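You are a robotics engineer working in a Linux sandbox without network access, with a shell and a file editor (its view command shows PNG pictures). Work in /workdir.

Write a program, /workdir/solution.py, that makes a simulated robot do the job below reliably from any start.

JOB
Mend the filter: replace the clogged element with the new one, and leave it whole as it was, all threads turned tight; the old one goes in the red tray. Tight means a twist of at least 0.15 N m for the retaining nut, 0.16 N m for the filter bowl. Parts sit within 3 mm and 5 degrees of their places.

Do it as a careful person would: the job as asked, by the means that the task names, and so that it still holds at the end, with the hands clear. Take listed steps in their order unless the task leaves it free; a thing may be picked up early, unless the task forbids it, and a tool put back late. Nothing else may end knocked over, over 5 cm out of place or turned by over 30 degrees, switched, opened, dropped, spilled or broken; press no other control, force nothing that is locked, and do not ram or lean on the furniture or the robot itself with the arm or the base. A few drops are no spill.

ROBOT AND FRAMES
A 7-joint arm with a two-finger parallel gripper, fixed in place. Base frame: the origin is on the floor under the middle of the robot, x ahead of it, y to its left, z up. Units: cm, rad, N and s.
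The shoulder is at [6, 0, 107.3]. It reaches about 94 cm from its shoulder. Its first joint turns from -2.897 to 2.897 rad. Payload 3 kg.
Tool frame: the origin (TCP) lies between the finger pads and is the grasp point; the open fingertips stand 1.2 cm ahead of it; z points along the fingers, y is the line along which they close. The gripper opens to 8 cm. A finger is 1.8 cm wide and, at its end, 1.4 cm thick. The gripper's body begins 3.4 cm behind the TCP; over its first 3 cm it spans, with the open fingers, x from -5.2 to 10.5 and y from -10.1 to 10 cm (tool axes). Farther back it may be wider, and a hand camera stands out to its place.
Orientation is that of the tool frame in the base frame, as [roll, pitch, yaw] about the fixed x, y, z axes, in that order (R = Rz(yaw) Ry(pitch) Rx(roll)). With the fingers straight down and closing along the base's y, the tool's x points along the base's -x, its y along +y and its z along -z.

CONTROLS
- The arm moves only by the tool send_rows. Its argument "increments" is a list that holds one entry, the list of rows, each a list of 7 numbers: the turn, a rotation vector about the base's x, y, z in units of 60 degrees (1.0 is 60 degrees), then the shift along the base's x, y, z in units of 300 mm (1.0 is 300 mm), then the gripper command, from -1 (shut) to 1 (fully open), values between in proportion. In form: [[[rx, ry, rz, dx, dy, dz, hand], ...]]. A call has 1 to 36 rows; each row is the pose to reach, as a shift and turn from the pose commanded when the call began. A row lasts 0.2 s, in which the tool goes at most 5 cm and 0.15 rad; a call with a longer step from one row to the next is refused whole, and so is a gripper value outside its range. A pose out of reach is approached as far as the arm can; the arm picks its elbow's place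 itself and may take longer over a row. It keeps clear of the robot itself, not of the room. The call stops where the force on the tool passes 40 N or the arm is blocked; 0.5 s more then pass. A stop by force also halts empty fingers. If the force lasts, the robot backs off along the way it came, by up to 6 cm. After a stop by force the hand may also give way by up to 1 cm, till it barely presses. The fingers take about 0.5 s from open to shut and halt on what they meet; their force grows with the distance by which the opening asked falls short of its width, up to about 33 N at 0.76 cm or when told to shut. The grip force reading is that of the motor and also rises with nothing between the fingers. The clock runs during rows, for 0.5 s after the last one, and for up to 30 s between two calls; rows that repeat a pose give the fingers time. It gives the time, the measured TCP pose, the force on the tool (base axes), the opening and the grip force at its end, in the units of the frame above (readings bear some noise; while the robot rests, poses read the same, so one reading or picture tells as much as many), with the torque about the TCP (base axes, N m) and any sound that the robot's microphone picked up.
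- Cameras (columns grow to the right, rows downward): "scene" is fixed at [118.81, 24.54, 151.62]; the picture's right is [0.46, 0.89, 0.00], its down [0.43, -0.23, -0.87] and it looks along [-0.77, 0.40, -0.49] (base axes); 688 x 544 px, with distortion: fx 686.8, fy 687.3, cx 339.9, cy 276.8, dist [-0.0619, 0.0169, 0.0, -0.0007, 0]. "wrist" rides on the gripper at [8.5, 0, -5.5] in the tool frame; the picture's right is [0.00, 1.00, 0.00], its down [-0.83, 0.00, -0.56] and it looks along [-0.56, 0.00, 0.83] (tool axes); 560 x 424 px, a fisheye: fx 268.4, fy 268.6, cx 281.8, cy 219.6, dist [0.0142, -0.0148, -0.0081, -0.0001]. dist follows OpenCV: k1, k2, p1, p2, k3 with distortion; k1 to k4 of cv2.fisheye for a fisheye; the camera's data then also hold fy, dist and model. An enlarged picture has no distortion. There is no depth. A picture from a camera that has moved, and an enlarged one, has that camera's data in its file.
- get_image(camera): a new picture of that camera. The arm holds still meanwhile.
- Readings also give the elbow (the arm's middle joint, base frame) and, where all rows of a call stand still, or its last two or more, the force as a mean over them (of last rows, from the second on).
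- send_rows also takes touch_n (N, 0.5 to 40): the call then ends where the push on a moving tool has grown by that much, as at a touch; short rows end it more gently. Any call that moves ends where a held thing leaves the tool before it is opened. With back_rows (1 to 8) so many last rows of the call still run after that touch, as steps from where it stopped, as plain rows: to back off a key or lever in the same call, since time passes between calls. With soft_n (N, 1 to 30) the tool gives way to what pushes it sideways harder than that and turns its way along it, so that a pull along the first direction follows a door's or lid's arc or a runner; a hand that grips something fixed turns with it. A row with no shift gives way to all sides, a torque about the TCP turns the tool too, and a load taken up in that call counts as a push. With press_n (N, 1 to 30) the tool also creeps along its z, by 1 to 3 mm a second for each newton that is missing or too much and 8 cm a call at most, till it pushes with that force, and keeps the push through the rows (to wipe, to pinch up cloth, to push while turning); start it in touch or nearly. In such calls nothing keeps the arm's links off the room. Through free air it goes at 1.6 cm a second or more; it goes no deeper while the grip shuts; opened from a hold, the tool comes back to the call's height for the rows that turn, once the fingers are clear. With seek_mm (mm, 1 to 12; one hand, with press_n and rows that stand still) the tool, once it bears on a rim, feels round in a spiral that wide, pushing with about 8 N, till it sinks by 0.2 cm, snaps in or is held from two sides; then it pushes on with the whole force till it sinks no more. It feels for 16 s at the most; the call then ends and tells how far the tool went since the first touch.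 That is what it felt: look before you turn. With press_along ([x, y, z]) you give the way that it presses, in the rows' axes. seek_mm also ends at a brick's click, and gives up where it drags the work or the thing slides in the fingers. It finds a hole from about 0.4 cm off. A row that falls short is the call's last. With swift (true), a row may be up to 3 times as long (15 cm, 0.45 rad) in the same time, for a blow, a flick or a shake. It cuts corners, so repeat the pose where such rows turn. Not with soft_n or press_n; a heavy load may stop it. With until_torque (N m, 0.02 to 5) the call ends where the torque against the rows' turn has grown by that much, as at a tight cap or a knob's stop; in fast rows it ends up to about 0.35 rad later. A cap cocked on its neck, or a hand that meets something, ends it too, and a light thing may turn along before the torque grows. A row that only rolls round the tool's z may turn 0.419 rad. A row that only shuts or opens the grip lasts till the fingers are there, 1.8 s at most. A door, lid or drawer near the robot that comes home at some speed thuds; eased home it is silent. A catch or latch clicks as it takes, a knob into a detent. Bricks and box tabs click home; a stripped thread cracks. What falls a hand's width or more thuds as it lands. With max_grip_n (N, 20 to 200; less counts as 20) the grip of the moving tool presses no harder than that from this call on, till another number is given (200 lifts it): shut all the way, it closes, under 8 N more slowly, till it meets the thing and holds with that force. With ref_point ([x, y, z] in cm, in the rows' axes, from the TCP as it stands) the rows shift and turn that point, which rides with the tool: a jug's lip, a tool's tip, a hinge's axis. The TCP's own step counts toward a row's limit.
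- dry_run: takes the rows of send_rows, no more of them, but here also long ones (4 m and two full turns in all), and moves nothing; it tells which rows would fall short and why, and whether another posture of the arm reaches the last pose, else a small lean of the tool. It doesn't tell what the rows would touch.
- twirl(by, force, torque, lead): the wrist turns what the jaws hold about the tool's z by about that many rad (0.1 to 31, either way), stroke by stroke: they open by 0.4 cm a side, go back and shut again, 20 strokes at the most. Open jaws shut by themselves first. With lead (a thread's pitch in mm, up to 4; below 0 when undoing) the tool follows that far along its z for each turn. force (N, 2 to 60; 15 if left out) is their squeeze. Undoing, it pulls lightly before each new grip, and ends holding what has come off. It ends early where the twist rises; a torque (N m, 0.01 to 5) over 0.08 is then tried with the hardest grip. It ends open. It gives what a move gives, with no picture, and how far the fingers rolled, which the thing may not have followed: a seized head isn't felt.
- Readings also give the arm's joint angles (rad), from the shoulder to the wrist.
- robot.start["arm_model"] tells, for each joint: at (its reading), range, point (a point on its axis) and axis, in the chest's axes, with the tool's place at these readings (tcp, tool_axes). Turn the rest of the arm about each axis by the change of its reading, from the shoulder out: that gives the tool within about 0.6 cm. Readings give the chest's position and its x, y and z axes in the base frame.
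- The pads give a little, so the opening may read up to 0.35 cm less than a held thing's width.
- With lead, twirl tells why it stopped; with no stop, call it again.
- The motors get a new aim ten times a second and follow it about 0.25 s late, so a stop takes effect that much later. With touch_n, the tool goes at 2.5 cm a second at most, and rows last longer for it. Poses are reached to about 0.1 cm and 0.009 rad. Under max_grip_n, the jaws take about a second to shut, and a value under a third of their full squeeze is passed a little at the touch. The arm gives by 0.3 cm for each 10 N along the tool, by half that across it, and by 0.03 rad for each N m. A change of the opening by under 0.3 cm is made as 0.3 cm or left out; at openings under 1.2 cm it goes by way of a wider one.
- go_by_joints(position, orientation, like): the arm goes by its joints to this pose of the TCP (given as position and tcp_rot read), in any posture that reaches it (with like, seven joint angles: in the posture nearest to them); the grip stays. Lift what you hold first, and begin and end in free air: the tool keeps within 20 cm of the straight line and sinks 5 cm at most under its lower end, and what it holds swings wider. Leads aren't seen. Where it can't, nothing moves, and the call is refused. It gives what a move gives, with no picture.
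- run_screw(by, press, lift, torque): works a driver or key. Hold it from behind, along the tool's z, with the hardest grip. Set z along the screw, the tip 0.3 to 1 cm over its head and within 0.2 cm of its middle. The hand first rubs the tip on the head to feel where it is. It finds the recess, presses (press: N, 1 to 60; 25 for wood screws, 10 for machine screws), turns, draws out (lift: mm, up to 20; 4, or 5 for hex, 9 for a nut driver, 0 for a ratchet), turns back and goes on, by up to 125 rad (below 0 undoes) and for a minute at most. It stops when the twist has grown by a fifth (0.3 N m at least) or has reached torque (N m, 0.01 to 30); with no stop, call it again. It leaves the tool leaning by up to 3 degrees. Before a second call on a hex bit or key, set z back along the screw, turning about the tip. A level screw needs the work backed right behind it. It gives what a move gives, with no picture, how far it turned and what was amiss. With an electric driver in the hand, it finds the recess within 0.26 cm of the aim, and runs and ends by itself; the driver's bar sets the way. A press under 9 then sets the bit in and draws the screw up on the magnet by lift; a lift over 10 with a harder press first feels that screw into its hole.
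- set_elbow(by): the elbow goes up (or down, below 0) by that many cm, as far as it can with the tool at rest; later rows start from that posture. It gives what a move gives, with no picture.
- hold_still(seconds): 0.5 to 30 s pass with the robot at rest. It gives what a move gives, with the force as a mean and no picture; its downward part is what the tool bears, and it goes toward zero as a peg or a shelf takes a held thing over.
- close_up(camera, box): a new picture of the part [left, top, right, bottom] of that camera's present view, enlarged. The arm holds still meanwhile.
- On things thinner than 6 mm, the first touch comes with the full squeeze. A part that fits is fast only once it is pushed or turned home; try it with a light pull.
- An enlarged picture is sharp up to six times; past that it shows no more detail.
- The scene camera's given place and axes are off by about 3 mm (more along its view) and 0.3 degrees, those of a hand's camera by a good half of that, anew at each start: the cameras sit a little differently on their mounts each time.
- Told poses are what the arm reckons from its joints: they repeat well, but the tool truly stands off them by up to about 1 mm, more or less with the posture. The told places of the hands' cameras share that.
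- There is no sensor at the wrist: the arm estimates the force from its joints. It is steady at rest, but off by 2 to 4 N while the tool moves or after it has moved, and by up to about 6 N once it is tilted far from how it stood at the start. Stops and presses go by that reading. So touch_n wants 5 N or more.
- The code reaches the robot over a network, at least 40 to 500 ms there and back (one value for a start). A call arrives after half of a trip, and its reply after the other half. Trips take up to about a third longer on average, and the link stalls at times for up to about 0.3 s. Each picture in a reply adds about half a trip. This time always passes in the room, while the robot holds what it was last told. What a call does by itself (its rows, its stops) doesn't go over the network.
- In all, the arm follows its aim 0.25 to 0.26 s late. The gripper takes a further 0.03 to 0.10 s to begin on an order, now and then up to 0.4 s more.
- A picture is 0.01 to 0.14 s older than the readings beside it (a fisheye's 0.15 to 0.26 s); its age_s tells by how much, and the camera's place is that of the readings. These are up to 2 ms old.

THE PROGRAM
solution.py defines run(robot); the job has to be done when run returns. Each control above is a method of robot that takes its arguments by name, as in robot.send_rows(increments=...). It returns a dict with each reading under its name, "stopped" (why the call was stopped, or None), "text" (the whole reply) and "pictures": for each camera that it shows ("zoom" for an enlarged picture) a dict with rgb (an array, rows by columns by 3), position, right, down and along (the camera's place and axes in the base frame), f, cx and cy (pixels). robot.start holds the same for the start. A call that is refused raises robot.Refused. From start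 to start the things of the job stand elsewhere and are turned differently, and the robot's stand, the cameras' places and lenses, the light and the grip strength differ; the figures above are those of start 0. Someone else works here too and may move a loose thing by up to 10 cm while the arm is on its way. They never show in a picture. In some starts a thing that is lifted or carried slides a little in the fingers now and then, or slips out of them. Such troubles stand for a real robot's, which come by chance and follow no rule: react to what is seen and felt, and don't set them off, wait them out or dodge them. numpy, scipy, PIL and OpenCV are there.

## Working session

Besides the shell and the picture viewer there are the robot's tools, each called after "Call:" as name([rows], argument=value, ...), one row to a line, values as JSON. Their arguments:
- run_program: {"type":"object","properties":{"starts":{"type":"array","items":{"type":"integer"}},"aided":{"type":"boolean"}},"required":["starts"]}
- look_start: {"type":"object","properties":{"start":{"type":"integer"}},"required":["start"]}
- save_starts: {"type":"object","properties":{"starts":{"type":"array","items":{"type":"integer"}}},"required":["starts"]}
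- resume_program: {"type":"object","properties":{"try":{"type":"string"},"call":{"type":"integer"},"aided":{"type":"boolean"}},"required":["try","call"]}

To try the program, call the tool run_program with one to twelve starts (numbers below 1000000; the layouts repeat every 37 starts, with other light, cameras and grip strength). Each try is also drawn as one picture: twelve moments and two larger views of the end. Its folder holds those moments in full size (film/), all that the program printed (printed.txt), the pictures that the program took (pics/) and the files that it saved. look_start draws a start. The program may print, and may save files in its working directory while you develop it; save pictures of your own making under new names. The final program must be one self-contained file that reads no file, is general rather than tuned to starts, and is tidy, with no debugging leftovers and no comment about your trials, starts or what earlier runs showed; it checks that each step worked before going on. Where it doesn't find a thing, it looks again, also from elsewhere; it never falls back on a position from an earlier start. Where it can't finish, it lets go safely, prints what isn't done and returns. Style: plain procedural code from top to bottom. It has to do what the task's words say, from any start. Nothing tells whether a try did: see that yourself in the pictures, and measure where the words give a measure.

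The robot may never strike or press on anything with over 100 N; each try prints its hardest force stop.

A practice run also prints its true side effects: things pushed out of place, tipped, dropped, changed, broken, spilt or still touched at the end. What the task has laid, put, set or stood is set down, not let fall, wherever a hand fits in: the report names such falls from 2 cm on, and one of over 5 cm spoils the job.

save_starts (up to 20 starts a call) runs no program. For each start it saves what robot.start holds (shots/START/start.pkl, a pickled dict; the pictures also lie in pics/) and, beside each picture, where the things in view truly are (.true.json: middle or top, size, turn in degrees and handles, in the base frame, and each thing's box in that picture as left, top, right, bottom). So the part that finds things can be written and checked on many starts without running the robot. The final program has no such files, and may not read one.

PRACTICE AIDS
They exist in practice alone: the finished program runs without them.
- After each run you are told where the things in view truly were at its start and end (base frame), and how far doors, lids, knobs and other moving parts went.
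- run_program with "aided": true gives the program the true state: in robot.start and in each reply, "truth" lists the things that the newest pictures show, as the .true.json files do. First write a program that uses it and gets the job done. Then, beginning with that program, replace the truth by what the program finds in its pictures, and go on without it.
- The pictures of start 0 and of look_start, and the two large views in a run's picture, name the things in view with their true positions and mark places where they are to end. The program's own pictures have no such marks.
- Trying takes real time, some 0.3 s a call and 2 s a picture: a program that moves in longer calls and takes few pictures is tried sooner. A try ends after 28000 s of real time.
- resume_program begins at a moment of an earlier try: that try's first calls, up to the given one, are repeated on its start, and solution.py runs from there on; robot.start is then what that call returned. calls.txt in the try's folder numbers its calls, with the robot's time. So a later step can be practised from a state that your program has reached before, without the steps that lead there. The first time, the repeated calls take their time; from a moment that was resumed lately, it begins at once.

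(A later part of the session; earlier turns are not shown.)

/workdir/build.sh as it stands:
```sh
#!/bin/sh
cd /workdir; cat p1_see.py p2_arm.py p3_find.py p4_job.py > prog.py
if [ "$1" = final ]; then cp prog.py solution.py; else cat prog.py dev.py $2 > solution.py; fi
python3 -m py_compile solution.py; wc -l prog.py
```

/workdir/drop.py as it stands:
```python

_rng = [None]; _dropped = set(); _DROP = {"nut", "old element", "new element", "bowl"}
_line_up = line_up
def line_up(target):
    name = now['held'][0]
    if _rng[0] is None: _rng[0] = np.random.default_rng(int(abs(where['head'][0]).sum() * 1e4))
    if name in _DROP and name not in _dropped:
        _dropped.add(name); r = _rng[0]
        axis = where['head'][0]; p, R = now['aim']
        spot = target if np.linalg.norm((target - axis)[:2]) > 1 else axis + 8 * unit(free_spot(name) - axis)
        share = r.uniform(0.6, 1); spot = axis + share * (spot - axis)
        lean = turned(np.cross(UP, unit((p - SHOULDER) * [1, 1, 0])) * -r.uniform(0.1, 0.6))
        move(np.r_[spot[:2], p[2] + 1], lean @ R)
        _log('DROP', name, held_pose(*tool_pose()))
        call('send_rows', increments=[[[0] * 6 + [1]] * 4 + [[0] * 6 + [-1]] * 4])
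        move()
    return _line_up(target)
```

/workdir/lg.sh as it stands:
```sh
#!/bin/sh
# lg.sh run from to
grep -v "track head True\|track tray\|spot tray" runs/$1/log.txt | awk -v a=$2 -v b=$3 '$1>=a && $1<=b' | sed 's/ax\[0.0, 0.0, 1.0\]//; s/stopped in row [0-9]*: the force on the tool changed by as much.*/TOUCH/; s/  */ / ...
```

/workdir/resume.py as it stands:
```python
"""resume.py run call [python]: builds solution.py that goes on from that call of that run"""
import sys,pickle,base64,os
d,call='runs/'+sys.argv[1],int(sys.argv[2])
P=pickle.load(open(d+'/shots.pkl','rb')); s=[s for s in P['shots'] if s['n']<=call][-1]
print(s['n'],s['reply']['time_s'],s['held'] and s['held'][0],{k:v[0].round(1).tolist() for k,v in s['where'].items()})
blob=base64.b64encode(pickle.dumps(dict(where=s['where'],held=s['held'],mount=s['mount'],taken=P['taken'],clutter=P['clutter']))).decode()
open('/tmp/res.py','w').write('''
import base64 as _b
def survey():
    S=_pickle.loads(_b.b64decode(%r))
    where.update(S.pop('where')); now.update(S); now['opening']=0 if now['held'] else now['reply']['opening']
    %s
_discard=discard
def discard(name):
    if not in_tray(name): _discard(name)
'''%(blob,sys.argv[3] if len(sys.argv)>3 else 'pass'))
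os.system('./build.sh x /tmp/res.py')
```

```bash
cd /workdir && cat p2_arm.py p3_find.py
```

```text
# ---------------------------------------------------------------- the arm

class Trouble(Exception):
    """The job can't go on."""


class Mishap(Trouble):
    """A step went wrong and can be tried again."""


# now holds the robot, its last reply, the pose (aim) and opening last asked for, the held part as (name, place and turn
# in the tool's frame), the error of the hand camera's mount, the tool poses that have failed (barred), the places of
# the bench that aren't bare (taken), the tops of bulky things there (clutter), the part that was last reached for, and
# which attempt at a step this is.
now = {}
where = {}    # name: (place, turn) of each thing that isn't in the fingers


def call(control, **arguments):
    now["reply"] = getattr(now["robot"], control)(**arguments)
    now["aim"] = tool_pose()
    return now["reply"]["stopped"] or ""


def tool_pose():
    return np.array(now["reply"]["position"], float), Rotation.from_euler("xyz", now["reply"]["tcp_rot"]).as_matrix()


def wrapped(angle, middle=0.0):
    return (angle - middle + np.pi) % (2 * np.pi) - np.pi + middle


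def bearing(place):
    return np.arctan2(place[1] - SHOULDER[1], place[0] - SHOULDER[0])


def at_bearing(angle, radius, z):
    return np.array([SHOULDER[0] + radius * np.cos(angle), SHOULDER[1] + radius * np.sin(angle), z])


def drawn_in(place, radius, z):
    """The place at height z, no farther from the shoulder than the radius."""
    return at_bearing(bearing(place), min(np.linalg.norm((place - SHOULDER)[:2]), radius), z)


def pointing_down(place, roll):
    """The tool's turn with the fingers straight down at that place and the last joint near that angle."""
    return turned(UP * (bearing(place) + np.pi - roll)) @ np.diag([1.0, -1.0, -1.0])


def wrist_roll(place, turn):
    outward = unit((place - 21 * turn[:, 2] - SHOULDER) * [1, 1, 0])
    return wrapped(np.arctan2(outward @ turn[:, 1], -outward @ turn[:, 0]), -0.8)


def in_reach(place, turn):
    """Whether the arm, elbow up, reaches a tool pose with its wrist joints well inside their ranges."""
    flange = place - 20.7 * turn[:, 2] - SHOULDER
    wrist = flange - 8.8 * unit(flange - (flange @ turn[:, 2]) * turn[:, 2])
    span, outward = np.linalg.norm(wrist), unit(wrist * [1, 1, 0])
    if not 25 < span < 71.2:
        return False
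    forearm = np.arccos(wrist[2] / span) + np.arccos((span ** 2 + 39.3 ** 2 - 32.7 ** 2) / (2 * 39.3 * span)) + 0.21
    bend = wrapped(np.arctan2(turn[:, 2] @ outward, turn[2, 2]) - forearm)
    return bend > abs(turn[:, 2] @ np.cross(UP, outward)) - 0.4 and -3.35 < wrist_roll(place, turn) < 1.7


def swing(start, end):
    """The shortest rotation vector that takes one direction into another."""
    normal = np.cross(start, end)
    return unit(normal) * np.arctan2(np.linalg.norm(normal), start @ end)


def poses_between(start, end, step):
    """Tool poses, one a row, on the straight line; the wrist rolls the way that stays inside its range."""
    leans = [swing(-UP, turn[:, 2]) for _, turn in (start, end)]
    level = [turned(-lean) @ turn for lean, (_, turn) in zip(leans, (start, end))]
    yaw = [np.arctan2(turn[1, 0], turn[0, 0]) for turn in level]
    rolled = wrapped(wrist_roll(*start), now["reply"]["joint angles"][6])
    spin = wrapped(yaw[1] - yaw[0])
    if abs(spin) > 0.1:
        spin = wrapped(spin, rolled - wrist_roll(*end) + bearing(end[0]) - bearing(start[0]))
    turning = abs(spin) + np.linalg.norm(leans[1] - leans[0])
    count = int(max(np.linalg.norm(end[0] - start[0]) / step, turning / 0.13)) + 1
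    return [(start[0] + share * (end[0] - start[0]),
             turned(leans[0] + share * (leans[1] - leans[0])) @ turned(UP * share * spin) @ level[0])
            for share in np.arange(1, count + 1) / count]


def move(place=None, turn=None, step=3.0, **guards):
    """Moves the tool in a straight line. Gives True if a touch ended the move."""
    end = (now["aim"][0] if place is None else place, now["aim"][1] if turn is None else turn)
    poses = poses_between(now["aim"], end, step) + [end]
    for first in range(0, len(poses), 22):
        (place, turn), batch = now["aim"], poses[first:first + 22]
        rows = [[*Rotation.from_matrix(to_turn @ turn.T).as_rotvec() / (np.pi / 3), *(to_place - place) / 30,
                 now["opening"] / 4 - 1] for to_place, to_turn in batch]
        stopped = call("send_rows", increments=[np.array(rows).tolist()], **guards)
        if now["held"] and ("left the tool" in stopped or now["reply"]["opening"] < 1.5):
            raise Mishap(f"the {release()} slipped out of the fingers")
        if "as much as was asked" in stopped:
            line = unit(batch[-1][0] - place)
            now["aim"] = (place + line * ((now["aim"][0] - place) @ line), turn)
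            return True
        short = np.linalg.norm(now["aim"][0] - batch[-1][0]) > 1 or np.trace(now["aim"][1].T @ batch[-1][1]) < 2.99
        if stopped or short:
            now["barred"].append(end)
            raise Mishap("the hand met something" if stopped else "a pose was out of the arm's reach")
        if "out of reach" not in now["reply"]["text"]:
            now["aim"] = batch[-1]
    return False


def set_opening(width):
    now["opening"] = float(np.clip(width, 0, 8))
    move()


def release():
    """Notes that the held part is on its own from here on, and gives its name."""
    name = now["held"][0]
    where[name], now["held"] = held_pose(*tool_pose()), None
    return name


def by_joints(place, turn, like):
    """Goes to a pose in the posture nearest to these joint angles. Gives False if there is no way there."""
    try:
        stopped = call("go_by_joints", position=place.tolist(), like=[float(angle) for angle in like],
                       orientation=Rotation.from_matrix(turn).as_euler("xyz").tolist())
    except now["robot"].Refused:
        return False
    if stopped:
        raise Trouble(f"the arm was stopped on its way ({stopped})")
    now["aim"] = (place, turn)
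    return True


def face(goal):
    """Brings the arm, elbow up, high in front of the goal. If the robot's mast is in the way, the arm first backs
    away from it, folds up and swings past it."""
    heading = bearing(goal)
    ready = at_bearing(heading, 55, 110)
    for _ in range(5):
        if by_joints(ready, pointing_down(ready, 0), [heading, 0.1, 0, 1.9, 0, 1.2, 0]):
            return
        here = bearing(now["aim"][0])
        folds = [np.clip(wrapped(here, heading), -2.8, 2.8), heading]
        if not all(by_joints(at_bearing(angle, 14, 135), pointing_down(at_bearing(angle, 14, 135), 0),
                             [angle, -1.1, 0, 2.1, 0, 2.1, 0]) for angle in folds):
            away = 0.3 * np.sign(wrapped(here - heading))
            place, turn = now["aim"]
            by_joints(SHOULDER + turned(UP * away) @ (place - SHOULDER), turned(UP * away) @ turn,
                      np.array(now["reply"]["joint angles"]) + [away, 0, 0, 0, 0, 0, 0])
    raise Trouble("the arm finds no way to the bench")


# ---------------------------------------------------------------- room for the hand

def points_of(name):
    place, turn = where[name]
    return place + THINGS[name]["points"] @ turn.T


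def obstacles(left_out=None):
    return np.vstack([np.zeros((1, 3))] + [points_of(name) for name in where if name != left_out])


def foot(name, place, turn):
    """The height of a thing's lowest point."""
    return place[2] + np.min(THINGS[name]["points"] @ turn[2])


def held_pose(place, turn):
    """The held part's pose when the tool has this one."""
    _, offset, twist = now["held"]
    return place + turn @ offset, turn @ twist


def held_body(place, turn):
    return [(THINGS[now["held"][0]]["pieces"], *held_pose(place, turn))] if now["held"] else []


def lowest(turn):
    """How far the hand and what it holds reach below the TCP."""
    points = [PALM["points"], [[x, 0, 1.2] for x in (-0.9, 0.9)]]
    if now["held"]:
        name, offset, twist = now["held"]
        points.append(offset + THINGS[name]["points"] @ twist.T)
    return -np.min(np.vstack(points) @ turn[2])


def clearance(points, pieces, place, turn):
    return np.min(distance(points[np.linalg.norm(points - place, axis=1) < 24], pieces, place, turn), initial=np.inf)


def awkwardness(place, turn, width, play, points):
    """A cost of a tool pose at which the fingers go between that width and so much more: infinite if the hand doesn't
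    fit or reach, and low if it is upright with room round it."""
    over_bench = place[2] + np.min(PALM["points"] @ turn[2]) - BENCH
    if over_bench < 0.4 or not in_reach(place, turn):
        return np.inf
    palm_room = clearance(points, PALM["pieces"], place, turn)
    finger_room = clearance(points, fingers(width) + fingers(width + play), place, turn)
    if palm_room < 0.5 or finger_room < 0.05:
        return np.inf
    crowding = np.sum(distance(now["clutter"], PALM["pieces"], place, turn) < 1)
    failures = sum(max(0, np.trace(turn.T @ way) - 2)
                   for spot, way in now["barred"] if np.linalg.norm((spot - place)[:2]) < 4)
    return ((np.arccos(min(1, -turn[2, 2])) / 0.3) ** 2 + max(0, 3.5 - palm_room) ** 2 + 2 * max(0, 1 - finger_room)
            + 2 * max(0, 1.5 - over_bench) + 0.2 * crowding + 10 * failures
            + 0.03 * (wrist_roll(place, turn) + 0.8) ** 2)


def is_clear(points, place, turn):
    """Whether the hand and what it holds have room at that pose."""
    bodies = [(fingers(now["reply"]["opening"]), place, turn)] + held_body(place, turn)
    return (all(clearance(points, *body) > 0.7 for body in bodies)
            and clearance(points, PALM["pieces"], place, turn) > 1.5)


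def travel(place, turn):
    """Lifts the hand till the way is clear and takes it across, to stand over that pose. A part is carried low."""
    start, facing = now["aim"]
    path = [(start, facing)] + poses_between((start, facing), (place, turn), 1.0)
    points = np.vstack([obstacles(), now["clutter"], now["taken"][::3] + 3 * UP])
    height = max(BENCH + (1.5 if now["held"] else 13) + max(lowest(way) for _, way in path), place[2])
    while height < 104 and not all(is_clear(points, np.r_[spot[:2], height], way) for spot, way in path):
        height += 0.4
    pace = 1.5 if now["held"] else 3.5
    if start[2] < min(height, OVERHEAD):
        move(np.r_[start[:2], min(height, OVERHEAD)], step=pace)
    move(np.r_[place[:2], height], turn, step=pace)


# ---------------------------------------------------------------- finding things

SURE, CERTAIN = 0.5, 0.75     # how much of a thing's outline the pictures must bear out
VANTAGES = [(16, 3), (-14, 3), (0, -10), (0, 12), (36, -5), (-36, -5)]     # from the filter: along the bench, back


def look():
    """A picture from the hand's camera, which knows what the fingers hide."""
    view = remounted(as_view(now["robot"].get_image(camera="wrist")["pictures"]["wrist"]), now["mount"])
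    view["fingers"] = [(fingers(now["reply"]["opening"]), *tool_pose())]
    view["held"] = held_body(*tool_pose())
    return view


def seeing(name, views):
    """The views with everything noted that may hide the named thing."""
    others = [(THINGS[other]["pieces"], *where[other]) for other in where if other not in (name, "tray", "board")]
    in_hand = now["held"] and now["held"][0] == name
    return [dict(view, hiders=others + view["fingers"] + ([] if in_hand else view["held"])) for view in views]


def look_round(centre, z=104.0):
    """Four pictures from over a place, with the hand turned a quarter further for each."""
    place = drawn_in(centre, 75 if z > 96 else 78, z)
    rolls = [1.4, 0, -1.4, -2.8] if now["reply"]["joint angles"][6] > -0.7 else [-2.8, -1.4, 0, 1.4]
    views = []
    for roll in rolls:
        travel(place, pointing_down(place, roll))
        views.append(look())
    return views


def likely_filters(view):
    """Where a picture from afar suggests that the filter stands, the likeliest place first."""
    places = grid(SHOULDER, 88, 0.8)
    places = places[project(view, places)[2] & (np.linalg.norm((places - SHOULDER)[:, :2], axis=1) > 35)]
    bowls = search([view], THINGS["bowl"], places + THINGS["bowl"]["seat"] * UP, [LEVEL], 0.7, 15)
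    fits = [best_of(search([view], FILTER, grid(place, 3, 0.5), yaws(18, np.pi), 0.5, 1)) for _, place, _ in bowls
            if not hidden(view, place[None], [(PALM["pieces"], *tool_pose())])[0]]
    return [place for score, place, _ in sorted(fits, key=lambda fit: -fit[0]) if score > 0.4]


def find_filter():
    """Finds and measures the filter. Gives the pictures from over it."""
    tried = []
    for _ in range(8):
        scene = as_view(now["robot"].get_image(camera="scene")["pictures"]["scene"])
        guesses = likely_filters(scene)[:2] + [at_bearing(angle, 62, BENCH) for angle in np.arange(-1.8, 2.5, 0.6)]
        guess = next(guess for guess in guesses if all(np.linalg.norm(guess - place) > 5 for place in tried))
        tried.append(guess)
        face(guess)
        views, mount = seeing("head", look_round(guess)), np.zeros(6)
        for _, place, turn in search(views, FILTER, grid(guess, 22, 0.5), yaws(18, np.pi), 0.4, 1):
            place, turn = refine(views, FILTER, place, turn, [1, 1, 0, 0, 0, 0.1], 0.6, mount=mount)
            if fine_match([remounted(view, mount) for view in views], FILTER, place, turn) > SURE:
                return measure_filter(place, turn, views if np.linalg.norm(place - guess) < 4 else look_round(place))
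    raise Trouble("the filter isn't to be found")


def measure_filter(place, turn, views):
    """Measures where the filter's head is, and on its plate how the hand's camera is mounted."""
    where.update({name: (place + THINGS[name]["seat"] * UP, LEVEL) for name in ("bowl", "nut", "old element")})
    both = seeing("head", views + look_round(place, 93.0))
    place, turn = refine(both, THINGS["head"], place, turn, [1, 1, 0.03, 0, 0, 0.1], 0.5, mount=now["mount"])
    where["head"] = (place, turn if turn[:, 1] @ (place - SHOULDER) > 0 else turn @ turned(UP * np.pi))
    return [remounted(view, now["mount"]) for view in views]


def find_board(views):
    """Notes the instruction board that leans behind the filter, if there is one."""
    place, turn = where["head"]
    turns = [turned(UP * angle) @ turn @ BOARD_LEAN for angle in np.arange(-0.6, 0.61, 0.06)]
    score, *pose = best_of(search(views, THINGS["board"], grid(place + 21 * turn[:, 1], 20, 1.3), turns, 1.1, 1))
    if score > SURE:
        where["board"] = refine(seeing("board", views), THINGS["board"], *pose, [1, 1, 0, 0, 0, 0.1], 1.5)


def map_bench(views):
    """Notes where the bench isn't bare for other reasons than the things of the job."""
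    steps = np.arange(-42, 42.1, 0.5)
    cells = np.stack([*np.meshgrid(steps, steps), np.zeros((len(steps),) * 2)], axis=-1) + where["head"][0]
    bare = np.zeros(cells.shape[:2], bool)
    for view in views:
        tone = np.log(sample(view, cells))
        tone = np.nan_to_num(tone - np.nanmedian(tone[np.linalg.norm(cells - where["head"][0], axis=-1) < 17]), nan=9)
        bare |= (abs(tone) < 0.45) & (ndimage.maximum_filter(tone, 3) - ndimage.minimum_filter(tone, 3) < 0.18)
    for name in where:
        bare |= distance(cells + UP, THINGS[name]["pieces"], *where[name]) < 3
    now["taken"] = cells[~bare]
    bulky = ndimage.binary_opening(~bare, np.ones((7, 7)))
    now["clutter"] = cells[::2, ::2][bulky[::2, ::2]] + 8 * UP


def on_filter(name):
    """Whether a thing sits squarely on the filter's axis."""
    place, turn = where[name]
    return np.linalg.norm((place + THINGS[name].get("grip", 0) * turn[:, 2] - where["head"][0])[:2]) < 0.7


def in_tray(name):
    place, turn = where["tray"]
    return abs((where[name][0] - place) @ turn)[:2].max() < 3.8 and foot(name, *where[name]) < BENCH + 2


def floor_spots(name, centre, radius, step):
    """Places on the bench, on the filter's head and in the tray where no other thing of the job stands."""
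    spots = grid(centre, radius, step)
    for other in where.keys() & FLOORS.keys():
        for piece, height in zip(THINGS[other]["pieces"], FLOORS[other]):
            spots[distance(spots + 0.1 * UP, [piece], *where[other]) < 0, 2] = BENCH + height
    for other in where.keys() - {name, "tray"}:
        spots = spots[distance(spots + 2 * UP, THINGS[other]["pieces"], *where[other]) > 0.8]
    return spots


def has_room(name, place, turn):
    """Whether a part at that pose stays out of the filter, and its middle out of what it may have knocked aside."""
    points = place + THINGS[name]["points"] @ turn.T
    return all(distance(points if on_filter(other) else place, THINGS[other]["pieces"], *where[other]).min() > -0.5
               for other in where.keys() - {name, "tray"})


def spot_part(name, views, centre, radius):
    """The best (score, place, turn) of a part on the filter or within the radius, however it may rest or lean."""
    thing, views, fits = THINGS[name], seeing(name, views), []

    def try_at(places, turns, probe, give, count=1):
        found = fits_among(views, thing, places, turns, probe, give, count)
        fits.extend(fit for fit in found if has_room(name, *fit[1:]))
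        return best_of(fits)

    score, resting, leaning = 0.0, [1, 1, 0.15, 0.02, 0.02, 0.2], [1, 1, 0.5, 0.2, 0.2, 0.2]
    if name != "new element" or not on_filter("old element"):
        spots = where["head"][0] + (thing["seat"] + np.arange(0, thing["thread"] + 1.5, 0.2))[:, None] * UP
        score, place, turn = try_at(spots, [LEVEL], 0.25, [0.2, 0.2, 0.3, 0.03, 0.03, 0])
        if name == "bowl" and score < CERTAIN:
            for cocked in [turned(0.25 * spin[0]) for spin in yaws(12)]:
                score, place, turn = try_at(spots + 4 * (cocked[:, 2] - UP), [cocked], 0.35, leaning)
    for tilt, height in thing["rests"]:
        located = score > max(CERTAIN, thing["sure"] + 0.1)
        spots = floor_spots(name, place, 2, 0.25) if located else floor_spots(name, centre, radius, 0.5)
        turns = [spin @ turned([tilt, 0, 0]) for spin in yaws(24 if 0 < tilt < np.pi else 1)]
        score, place, turn = try_at(spots + height * UP, turns, 0.35, resting, 6)
    if score > 0.5 * SURE:
        for lying in turns[::2]:
            score, place, turn = try_at(floor_spots(name, place, 2, 0.25) + height * UP, [lying], 0.2, resting)
    if 0.5 * SURE < score < CERTAIN and distance(obstacles(name), thing["pieces"], place, turn).min() < 1:
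        spots = np.vstack([grid(place, 1, 0.25, place[2] + rise) for rise in (0, 0.5)])
        for spin in yaws(6):
            try_at(spots, [turned(0.25 * spin[0]) @ turn], 0.2, leaning)
    return best_of(fits)


def spot_tray(name, views, centre, radius):
    return best_of(fits_among(seeing(name, views), THINGS[name], grid(centre, radius, 1.0), yaws(6, np.pi / 2), 0.9,
                              [1, 1, 0, 0, 0, 0.3]))


def find(name, centre, views=None):
    """Looks for the tray or a part from over the place where it should be, then from other places along the bench.
    Whatever only seems to be it gets a second look from straight above."""
    spot, (axis, turn) = spot_tray if name == "tray" else spot_part, where["head"]
    for over in [centre] + [axis + turn @ [along, back, 0] for along, back in VANTAGES]:
        score, *pose = spot(name, views or look_round(over), over, 25)
        if 0.8 * SURE < score <= THINGS[name]["sure"]:
            score, *pose = spot(name, look_round(pose[0]), pose[0], 5)
        if score > THINGS[name]["sure"]:
            where[name] = tuple(pose)
            return
        views = None
    raise Trouble(f"the {name} isn't to be found")


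def track(name, view):
    """Measures anew, in one picture, a thing that should be near its last place. Gives False if it isn't there."""
    place, turn = where[name]
    views, give = seeing(name, [view]), [1, 1, 0, 0, 0, 0.02 if name == "head" else 0.15 * (abs(turn[2, 2]) < 0.7)]
    grids = [grid(place, radius, 0.2, place[2]) for radius in ([0] if name == "head" else [0, 1])]
    score, *pose = best_of(fit for spots in grids for fit in fits_among(views, THINGS[name], spots, [turn], 0.22, give))
    if score > 0.8 * SURE:
        where[name] = tuple(pose)
    return score > 0.8 * SURE


def height_on_filter(name, view):
    """Measures the filter anew, and how far a part on it is over its seat."""
    track("head", view)
    thing = THINGS[name]
    seat = where["head"][0] + thing["seat"] * UP
    places = seat + np.arange(-0.3, 1.6, 0.1)[:, None] * UP
    give = [0.03, 0.03, 0.5, 0, 0, 0]
    score, place, turn = best_of(fits_among(seeing(name, [view]), thing, places, [LEVEL], 0.18, give))
    if score < 0.6 * SURE:
        raise Mishap(f"the {name} isn't to be seen on the filter")
    where[name] = (np.r_[seat[:2], place[2]], turn)
    return place[2] - seat[2]


def measure_held(view):
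    """Measures where the held part sits between the fingers, in which it may have slid."""
    name, _, twist = now["held"]
    tcp, tool = tool_pose()
    place, turn = held_pose(tcp, tool)
    places = place - np.arange(-0.3, 1.7, 0.1)[:, None] * UP
    give = [0.1, 0.05, 0.5, 0, 0, 0]
    score, place, _ = best_of(fits_among(seeing(name, [view]), THINGS[name], places, [turn], 0.17, give, axes=tool))
    if score > 0.6 * SURE:
        now["held"] = (name, (place - tcp) @ tool, twist)
```

```bash
cd /workdir && python3 resume.py 048_start2345 131 "now.update(part='old element', attempt=1); recover()" && cat >> solution.py <<'EOF'

discard = _discard
EOF
tail -15 solution.py | cut -c1-150; sed -n 120,140p runs/048_start2345/calls.txt | cut -c1-160; ./lg.sh 048_start2345 380 620 170 | head -80
```

```text
1195 prog.py
123 428.3 None {'old element': [29.7, 68.0, 79.8], 'head': [29.7, 68.0, 74.0], 'board': [20.9, 87.4, 74.0], 'tray': [14.7, 70.0, 74.0], 'new element': [36.4, 58.0, 76.6], 'bowl': [44.7, 65.0, 79.5], 'nut': [15.5, 58.2, 74.9]}
    try: _run(_Spy(robot))
    finally:
        _log('cpu', _time.process_time())
        _pickle.dump(dict(shots=_SHOTS, taken=now['taken'], clutter=now['clutter']), open('shots.pkl', 'wb'))

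import base64 as _b
def survey():
    S=_pickle.loads(_b.b64decode('gASVmQUAAAAAAAB9lCiMBXdoZXJllH2UKIwLb2xkIGVsZW1lbnSUjBZudW1weS5fY29yZS5tdWx0aWFycmF5lIwMX3JlY29uc3RydWN0lJOUjAVudW1w
    where.update(S.pop('where')); now.update(S); now['opening']=0 if now['held'] else now['reply']['opening']
    now.update(part='old element', attempt=1); recover()
_discard=discard
def discard(name):
    if not in_tray(name): _discard(name)

discard = _discard
120 425.3 s get_image
121 426.4 s send_rows
122 428.3 s send_rows
123 428.4 s get_image
124 429.4 s send_rows
125 431.6 s send_rows
126 433.8 s send_rows
127 434.7 s send_rows
128 436.8 s send_rows
129 439.4 s send_rows
130 440.5 s send_rows
131 441.7 s send_rows
132 442.9 s send_rows
133 447.0 s send_rows
134 447.1 s get_image
135 450.1 s send_rows
136 450.1 s get_image
137 453.1 s send_rows
138 453.2 s get_image
139 456.2 s send_rows
140 456.3 s get_image
 399.6 * twirl (29.68 68.03 85.54) op 2.46 F (1.90 -1.50 -0.30) T 0.09 q3 0.8 q7 -3.4 el 120 it has come off its thread and is still held fingers rolled: -9.25 strokes: 4
 401.5 hold None 2.46 23.10
 401.5 > put_aside
 401.5 free spot nut [15.71,58.08,74.0]
 407.1 held nut ([0.03,-0.02,0.99] ax[0.0,0.0,-1.0]) score 0.42 ([15.71,58.08,85.25] ax[-0.0,-0.0,1.0]) true [15.7,58.1,85.2] tilt 0 yaw 29.0
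 414.5 * send_rows (15.66 58.13 75.98) op 2.46 F (-0.80 0.60 2.70) T 0.15 q3 0.5 q7 -1.1 el 126 TOUCH
 414.5 lower gap 0.09
 416.8 track nut True 0.97 ([15.5,58.2,74.91] ax[-0.0,-0.0,1.0]) true [15.6,58.1,74.9] tilt 0 yaw 28.0
 416.8 > discard old element
 416.8 grip [29.68,68.01,81.57] ax[-0.02,0.08,-1.0] roll -0.61 tilt 0.00
 423.0 height old element -0.08 0.98 true [29.7,68.0,79.8] tilt 0 yaw 0.0
 425.2 height old element -0.03 0.99 true [29.7,68.0,79.8] tilt 0 yaw 0.0
 428.3 height old element -0.04 0.93 true [29.7,68.0,79.8] tilt 0 yaw 0.0
 431.6 reached old element [29.71,68.11,81.53]
 434.7 hold None 3.90 22.70
 439.4 * send_rows (15.93 69.83 89.06) op 0.00 F (-0.20 -1.10 1.50) T 0.11 q3 0.5 q7 -0.5 el 126 stopped in row 11: the held thing left the tool; the command
 439.4 ! discard Mishap('the old element slipped out of the fingers')
 439.4 > recover
 441.7 > find old element [15.93,69.82,87.31]
 456.2 spot old element (0.56 [13.56,67.28,76.5] ax[0.97,0.23,-0.03]) true [13.6,67.3,76.4] tilt 90 yaw -76.0
 474.0 spot old element (0.61 [13.55,67.29,76.4] ax[0.97,0.23,-0.0]) true [13.6,67.3,76.4] tilt 90 yaw -76.0
 474.0 > discard old element
 474.0 > make_room old element
 474.0 free spot nut [25.7,58.09,74.0]
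 474.0 grip [15.5,58.2,76.03] ax[0.02,0.08,-1.0] roll 0.10 tilt 0.00
 474.0 grip [15.5,58.2,76.03] ax[0.02,0.08,-1.0] roll 0.10 tilt 0.00
 484.3 track nut True 1.00 ([15.66,58.2,74.91] ax[-0.0,-0.0,1.0]) true [15.6,58.1,74.9] tilt 0 yaw 28.0
 489.2 track nut True 0.99 ([15.65,58.17,74.91] ax[-0.0,-0.0,1.0]) true [15.6,58.1,74.9] tilt 0 yaw 28.0
 492.5 track nut True 0.99 ([15.65,58.16,74.91] ax[-0.0,-0.0,1.0]) true [15.6,58.1,74.9] tilt 0 yaw 28.0
 495.4 reached nut [15.66,58.19,76.02]
 498.6 hold None 2.46 22.40
 498.6 > put_aside old element
 498.6 free spot nut [25.7,58.09,74.0]
 503.1 held nut ([0.14,-0.0,1.12] ax[-0.08,-0.0,-1.0]) score 0.75 ([25.67,58.1,80.01] ax[0.0,-0.0,1.0]) true [25.6,58.1,80.0] tilt 0 yaw -17.0
 508.5 * send_rows (25.73 58.11 76.03) op 2.46 F (-1.60 -0.70 3.50) T 0.18 q3 0.1 q7 0.9 el 126 TOUCH
 508.5 lower gap -0.01
 510.8 track nut True 0.99 ([25.76,58.1,74.91] ax[0.0,-0.0,1.0]) true [25.7,58.1,74.9] tilt 0 yaw -17.0
 510.8 ! discard Mishap('the hand had no room to take the old element')
 510.8 > recover
 513.3 > find nut [25.76,58.1,74.91]
 526.0 spot nut (0.98 [25.62,58.12,75.01] ax[-0.01,0.0,1.0]) true [25.7,58.1,74.9] tilt 0 yaw -17.0
 526.0 > discard old element
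 526.0 > put_on new element
 526.0 > stand_up new element
 526.0 grip [36.4,57.97,78.53] ax[0.09,0.33,-0.94] roll -0.26 tilt 0.00
 538.2 track new element True 0.90 ([36.51,57.91,76.6] ax[0.0,-0.01,1.0]) true [36.5,57.9,76.6] tilt 0 yaw -138.0
 541.7 track new element True 0.92 ([36.5,57.91,76.6] ax[0.0,-0.01,1.0]) true [36.5,57.9,76.6] tilt 0 yaw -138.0
 545.0 track new element True 0.82 ([36.53,57.94,76.6] ax[0.0,-0.01,1.0]) true [36.5,57.9,76.6] tilt 0 yaw -138.0
 548.0 reached new element [36.53,57.92,78.46]
 551.0 hold None 3.96 23.10
 556.1 held new element ([0.62,0.01,1.78] ax[-0.34,0.0,-0.94]) score 0.91 ([29.7,68.1,87.01] ax[0.0,-0.0,1.0]) true [29.7,68.0,87.0] tilt 0 yaw -123.0
 559.6 held new element ([0.57,0.0,1.79] ax[-0.34,0.0,-0.94]) score 0.80 ([29.73,68.17,81.06] ax[0.0,-0.0,1.0]) true [29.7,68.1,81.1] tilt 0 yaw -123.0
 563.7 * send_rows (29.74 68.08 81.68) op 3.96 F (-1.50 -1.00 4.10) T 0.28 q3 0.2 q7 -0.4 el 124 TOUCH
 563.7 lower gap -0.00
 566.1 height new element -0.07 0.87 true [29.7,68.0,79.8] tilt 0 yaw -123.0
 566.1 > screw_on nut
 566.1 > put_on nut
 566.1 > stand_up nut
 566.1 grip [25.61,58.12,76.13] ax[-0.0,0.09,-1.0] roll -0.34 tilt 0.00
 570.8 track nut True 1.00 ([25.67,58.1,75.01] ax[-0.01,0.0,1.0]) true [25.7,58.1,74.9] tilt 0 yaw -17.0
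 575.6 track nut True 0.98 ([25.69,58.03,75.01] ax[-0.01,0.0,1.0]) true [25.7,58.1,74.9] tilt 0 yaw -17.0
 578.9 track nut True 0.99 ([25.7,57.98,75.01] ax[-0.01,0.0,1.0]) true [25.7,58.1,74.9] tilt 0 yaw -17.0
 581.8 reached nut [25.72,57.99,76.15]
 585.0 hold None 2.46 22.30
 589.6 held nut ([0.08,0.01,1.19] ax[-0.09,0.0,-1.0]) score 0.76 ([29.6,68.13,85.15] ax[-0.0,0.0,1.0]) true [29.6,68.2,85.1] tilt 0 yaw -15.0
 591.7 held nut ([0.05,-0.01,1.23] ax[-0.09,0.0,-1.0]) score 0.78 ([29.74,68.13,85.12] ax[-0.0,0.0,1.0]) true [29.7,68.2,85.1] tilt 0 yaw -15.0
 594.8 * send_rows (29.73 67.95 85.63) op 2.46 F (-0.60 -0.40 2.20) T 0.21 q3 0.1 q7 -0.3 el 125 TOUCH
 594.8 lower gap 0.39
 604.5 * send_rows (29.72 67.91 85.15) op 2.46 F (-2.10 -5.10 5.70) T 0.13 q3 0.1 q7 -0.3 el 125 stopped in row 5: it sank and bears again,or is held from t time_s: 604.5
 604.5 held nut ([0.04,-0.02,1.24] ax[-0.09,0.0,-1.0]) score 0.84 ([29.73,67.98,83.91] ax[0.0,0.01,1.0]) true [29.7,68.0,83.9] tilt 0 yaw -16.0
 607.4 height nut 0.58 0.88 true [29.7,68.0,83.9] tilt 0 yaw -16.0
 610.5 height nut 0.62 0.85 true [29.7,68.0,83.9] tilt 0 yaw -16.0
 611.6 height nut 0.60 0.86 true [29.7,68.0,83.9] tilt 0 yaw -16.0
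 614.2 height nut 0.56 0.72 true [29.7,68.0,83.9] tilt 0 yaw -16.0
 617.0 reached nut [29.76,68.13,84.87]
```

Call:
resume_program(try="048_start2345", call=131, aided=true)

```text
start 2345: the program ran to its end; ended at 1104 s after 273 calls; force stops 0; side effects: none; picture: runs/049_start2345/film.png
truly, at the start (base frame, cm): new element middle [36.5, 57.9, 76.6], turned -138.0 degrees; retaining nut middle [29.7, 68.0, 83.3], turned 0.0 degrees; filter bowl middle [29.7, 68.0, 82.7], turned 0.0 degrees; clogged element middle [29.7, 68.0, 79.8], turned 0.0 degrees; red tray top [14.7, 70.0, 74.4], turned 180.0 degrees
truly, at the end (base frame, cm): new element middle [29.7, 68.0, 79.8], turned -137.0 degrees; retaining nut middle [29.7, 68.0, 83.3], turned -95.0 degrees; filter bowl middle [29.7, 68.0, 82.7], turned 26.0 degrees; clogged element middle [14.5, 70.0, 76.4], turned 180.0 degrees; red tray top [14.7, 70.0, 74.4], turned 180.0 degrees; waste tray middle [14.7, 70.0, 75.7], turned 0.0 degrees; lens clip middle [-0.5, 57.0, 74.9], turned 0.0 degrees; long scan lens middle [-1.5, 64.5, 75.3], turned 0.0 degrees; clamp ring middle [4.0, 72.0, 74.4], turned 180.0 degrees; lens clip middle [-6.5, 57.0, 74.9], turned 0.0 degrees; rotor nut middle [4.0, 80.0, 74.8], turned 0.0 degrees; polygon mirror middle [-4.5, 72.0, 74.6], turned 0.0 degrees; beam sensor middle [-4.5, 80.0, 75.5], turned 0.0 degrees; leaflet middle [20.2, 96.6, 87.3], turned 4.0 degrees
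truly, parts that move: air supply lever turns from 0 (shut) to 90 (open) degrees: 0 at the start, 0 to 0 on the way, 0 at the end
Trying again, as the bowl isn't where it was.
The filter is mended: new element in, nut and bowl tight, old element in the tray.
```

```bash
cd /workdir && ./lg.sh 049_start2345 430 680 170 | head -70
```

```text
 441.7 > recover
 444.0 > find old element [29.71,68.05,79.77]
 458.6 spot old element (0.51 [13.66,67.33,76.65] ax[-0.97,-0.24,0.03]) true [13.6,67.3,76.4] tilt 90 yaw -76.0
 482.6 spot old element (0.61 [13.56,67.3,76.45] ax[-0.97,-0.24,0.01]) true [13.6,67.3,76.4] tilt 90 yaw -76.0
 482.6 > take_off bowl
 482.6 > take_off nut
 482.6 > discard old element
 482.6 > find tray [14.66,70.02,74.0]
 497.3 grip [13.56,67.3,79.17] ax[-0.02,0.08,-1.0] roll -0.37 tilt 1.57
 507.7 track old element True 0.67 ([13.63,67.3,76.45] ax[-0.97,-0.25,0.01]) true [13.6,67.3,76.4] tilt 90 yaw -76.0
 511.6 track old element True 0.60 ([13.58,67.27,76.45] ax[-0.97,-0.23,0.01]) true [13.6,67.3,76.4] tilt 90 yaw -76.0
 514.9 track old element True 0.53 ([13.58,67.25,76.45] ax[-0.97,-0.25,0.01]) true [13.6,67.3,76.4] tilt 90 yaw -76.0
 517.7 reached old element [13.62,67.28,79.21]
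 521.1 hold None 5.16 22.80
 525.6 held old element ([0.13,0.0,2.75] ax[-0.0,1.0,-0.01]) score 0.86 ([14.51,70.01,79.1] ax[-0.01,-1.0,0.01]) true [14.6,70.0,79.0] tilt 90 yaw -171.0
 531.5 * send_rows (14.46 69.97 79.21) op 5.16 F (-1.20 -0.70 2.40) T 0.21 q3 0.6 q7 -1.3 el 120 TOUCH
 531.5 lower gap 0.04
 533.8 > find old element [14.64,69.98,74.4]
 547.3 spot old element (0.75 [14.49,70.01,76.39] ax[-0.0,-1.0,-0.01]) true [14.5,70.0,76.4] tilt 90 yaw 180.0
 547.3 > find tray [14.64,69.98,74.0]
 569.4 > put_on new element
 569.4 > stand_up new element
 569.4 grip [36.4,57.97,78.53] ax[0.09,0.33,-0.94] roll -0.26 tilt 0.00
 580.4 track new element True 0.91 ([36.59,57.95,76.6] ax[0.0,-0.01,1.0]) true [36.5,57.9,76.6] tilt 0 yaw -138.0
 584.0 track new element True 0.90 ([36.49,57.91,76.6] ax[0.0,-0.01,1.0]) true [36.5,57.9,76.6] tilt 0 yaw -138.0
 587.4 track new element True 0.86 ([36.51,57.95,76.6] ax[0.0,-0.01,1.0]) true [36.5,57.9,76.6] tilt 0 yaw -138.0
 590.6 reached new element [36.44,57.94,78.54]
 593.7 hold None 3.96 23.00
 599.2 held new element ([0.61,-0.01,1.84] ax[-0.33,-0.0,-0.94]) score 0.91 ([29.7,68.11,87.02] ax[0.01,-0.0,1.0]) true [29.7,68.0,87.0] tilt 1 yaw -137.0
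 604.5 held new element ([0.61,-0.01,1.86] ax[-0.33,-0.0,-0.94]) score 0.86 ([29.52,68.02,80.97] ax[0.01,-0.0,1.0]) true [29.5,67.9,81.0] tilt 1 yaw -137.0
 609.7 * send_rows (29.73 68.04 81.73) op 3.96 F (0.20 -1.10 2.30) T 0.28 q3 0.2 q7 0.1 el 124 TOUCH
 609.7 lower gap -0.04
 612.0 height new element -0.02 0.89 true [29.7,68.0,79.8] tilt 0 yaw -137.0
 612.0 > screw_on nut
 612.0 > put_on nut
 612.0 > stand_up nut
 612.0 grip [15.5,58.2,76.09] ax[0.0,0.17,-0.98] roll -3.32 tilt 0.00
 622.4 track nut True 1.00 ([15.55,58.1,74.91] ax[-0.0,-0.0,1.0]) true [15.6,58.1,74.9] tilt 0 yaw 28.0
 627.4 track nut True 0.99 ([15.57,58.09,74.91] ax[-0.0,-0.0,1.0]) true [15.6,58.1,74.9] tilt 0 yaw 28.0
 630.8 track nut True 0.95 ([15.57,58.09,74.91] ax[-0.0,-0.0,1.0]) true [15.6,58.1,74.9] tilt 0 yaw 28.0
 633.7 reached nut [15.57,58.1,76.1]
 636.9 hold None 2.52 22.60
 643.8 held nut ([-0.25,-0.02,1.18] ax[0.17,0.0,-0.99]) score 0.98 ([29.68,68.11,85.54] ax[0.0,-0.0,1.0]) true [29.8,68.1,85.6] tilt 0 yaw -76.0
 646.9 held nut ([-0.29,0.01,1.21] ax[0.17,0.0,-0.99]) score 0.99 ([29.64,68.03,85.22] ax[0.0,-0.0,1.0]) true [29.7,68.0,85.3] tilt 0 yaw -76.0
 649.9 * send_rows (29.71 67.98 85.09) op 2.52 F (0.90 0.40 2.40) T 0.12 q3 0.5 q7 -1.3 el 122 TOUCH
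 649.9 lower gap -0.16
 652.2 height nut 0.60 0.98 true [29.7,68.0,83.9] tilt 0 yaw -77.0
 656.0 height nut 0.62 0.91 true [29.7,68.0,83.9] tilt 0 yaw -77.0
 657.2 height nut 0.59 0.89 true [29.7,68.0,83.9] tilt 0 yaw -77.0
 659.7 height nut 0.58 0.75 true [29.7,68.0,83.9] tilt 0 yaw -77.0
 662.7 reached nut [29.72,68.01,84.93]
```

View /workdir/runs/049_start2345/film.png

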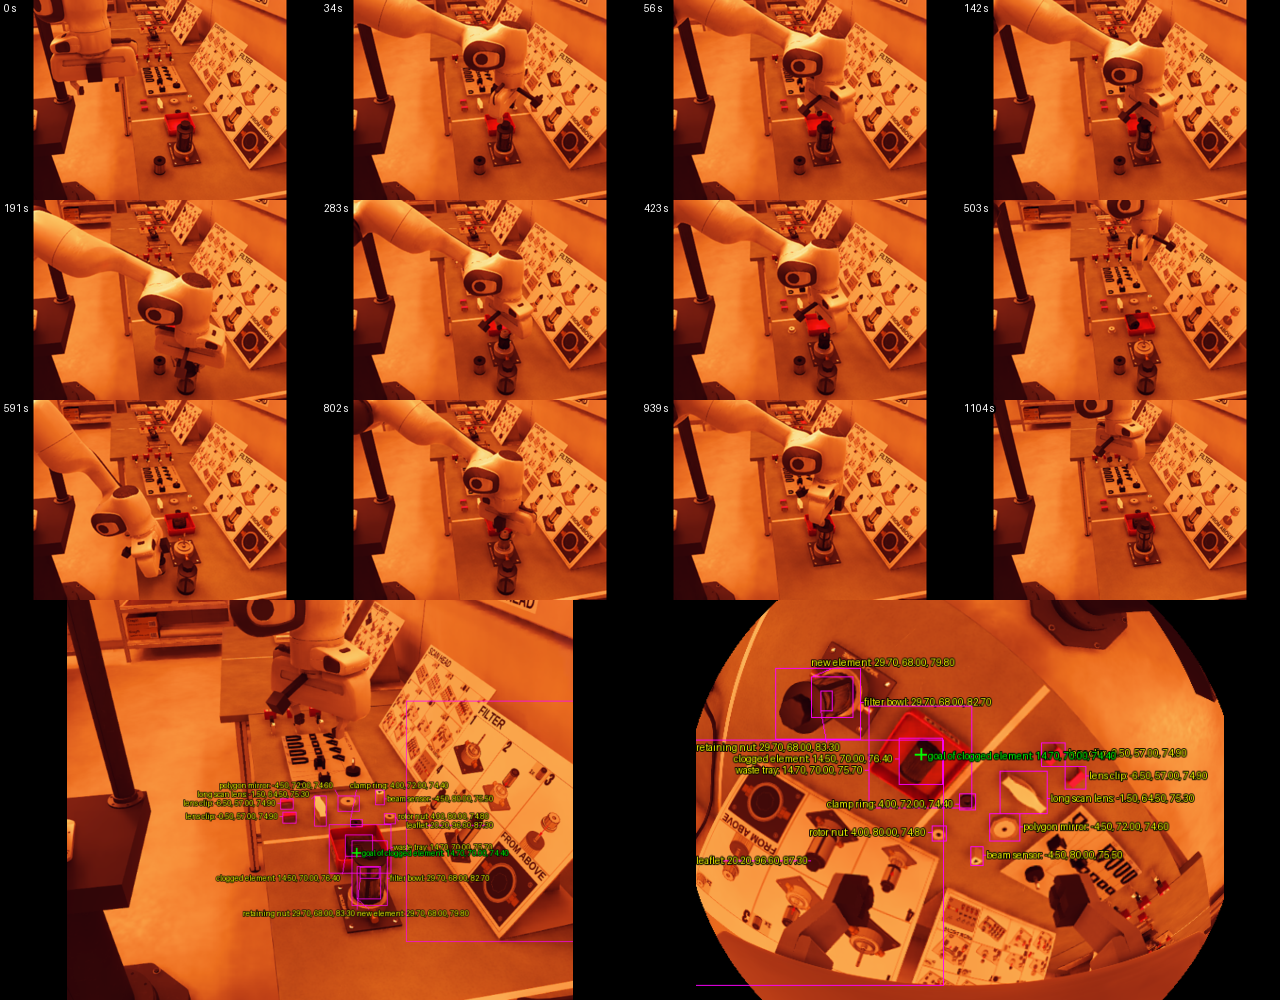

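```bash
cd /workdir && ./build.sh x drop.py && cp prog.py bak/prog_049.py
```

```text
1195 prog.py
```

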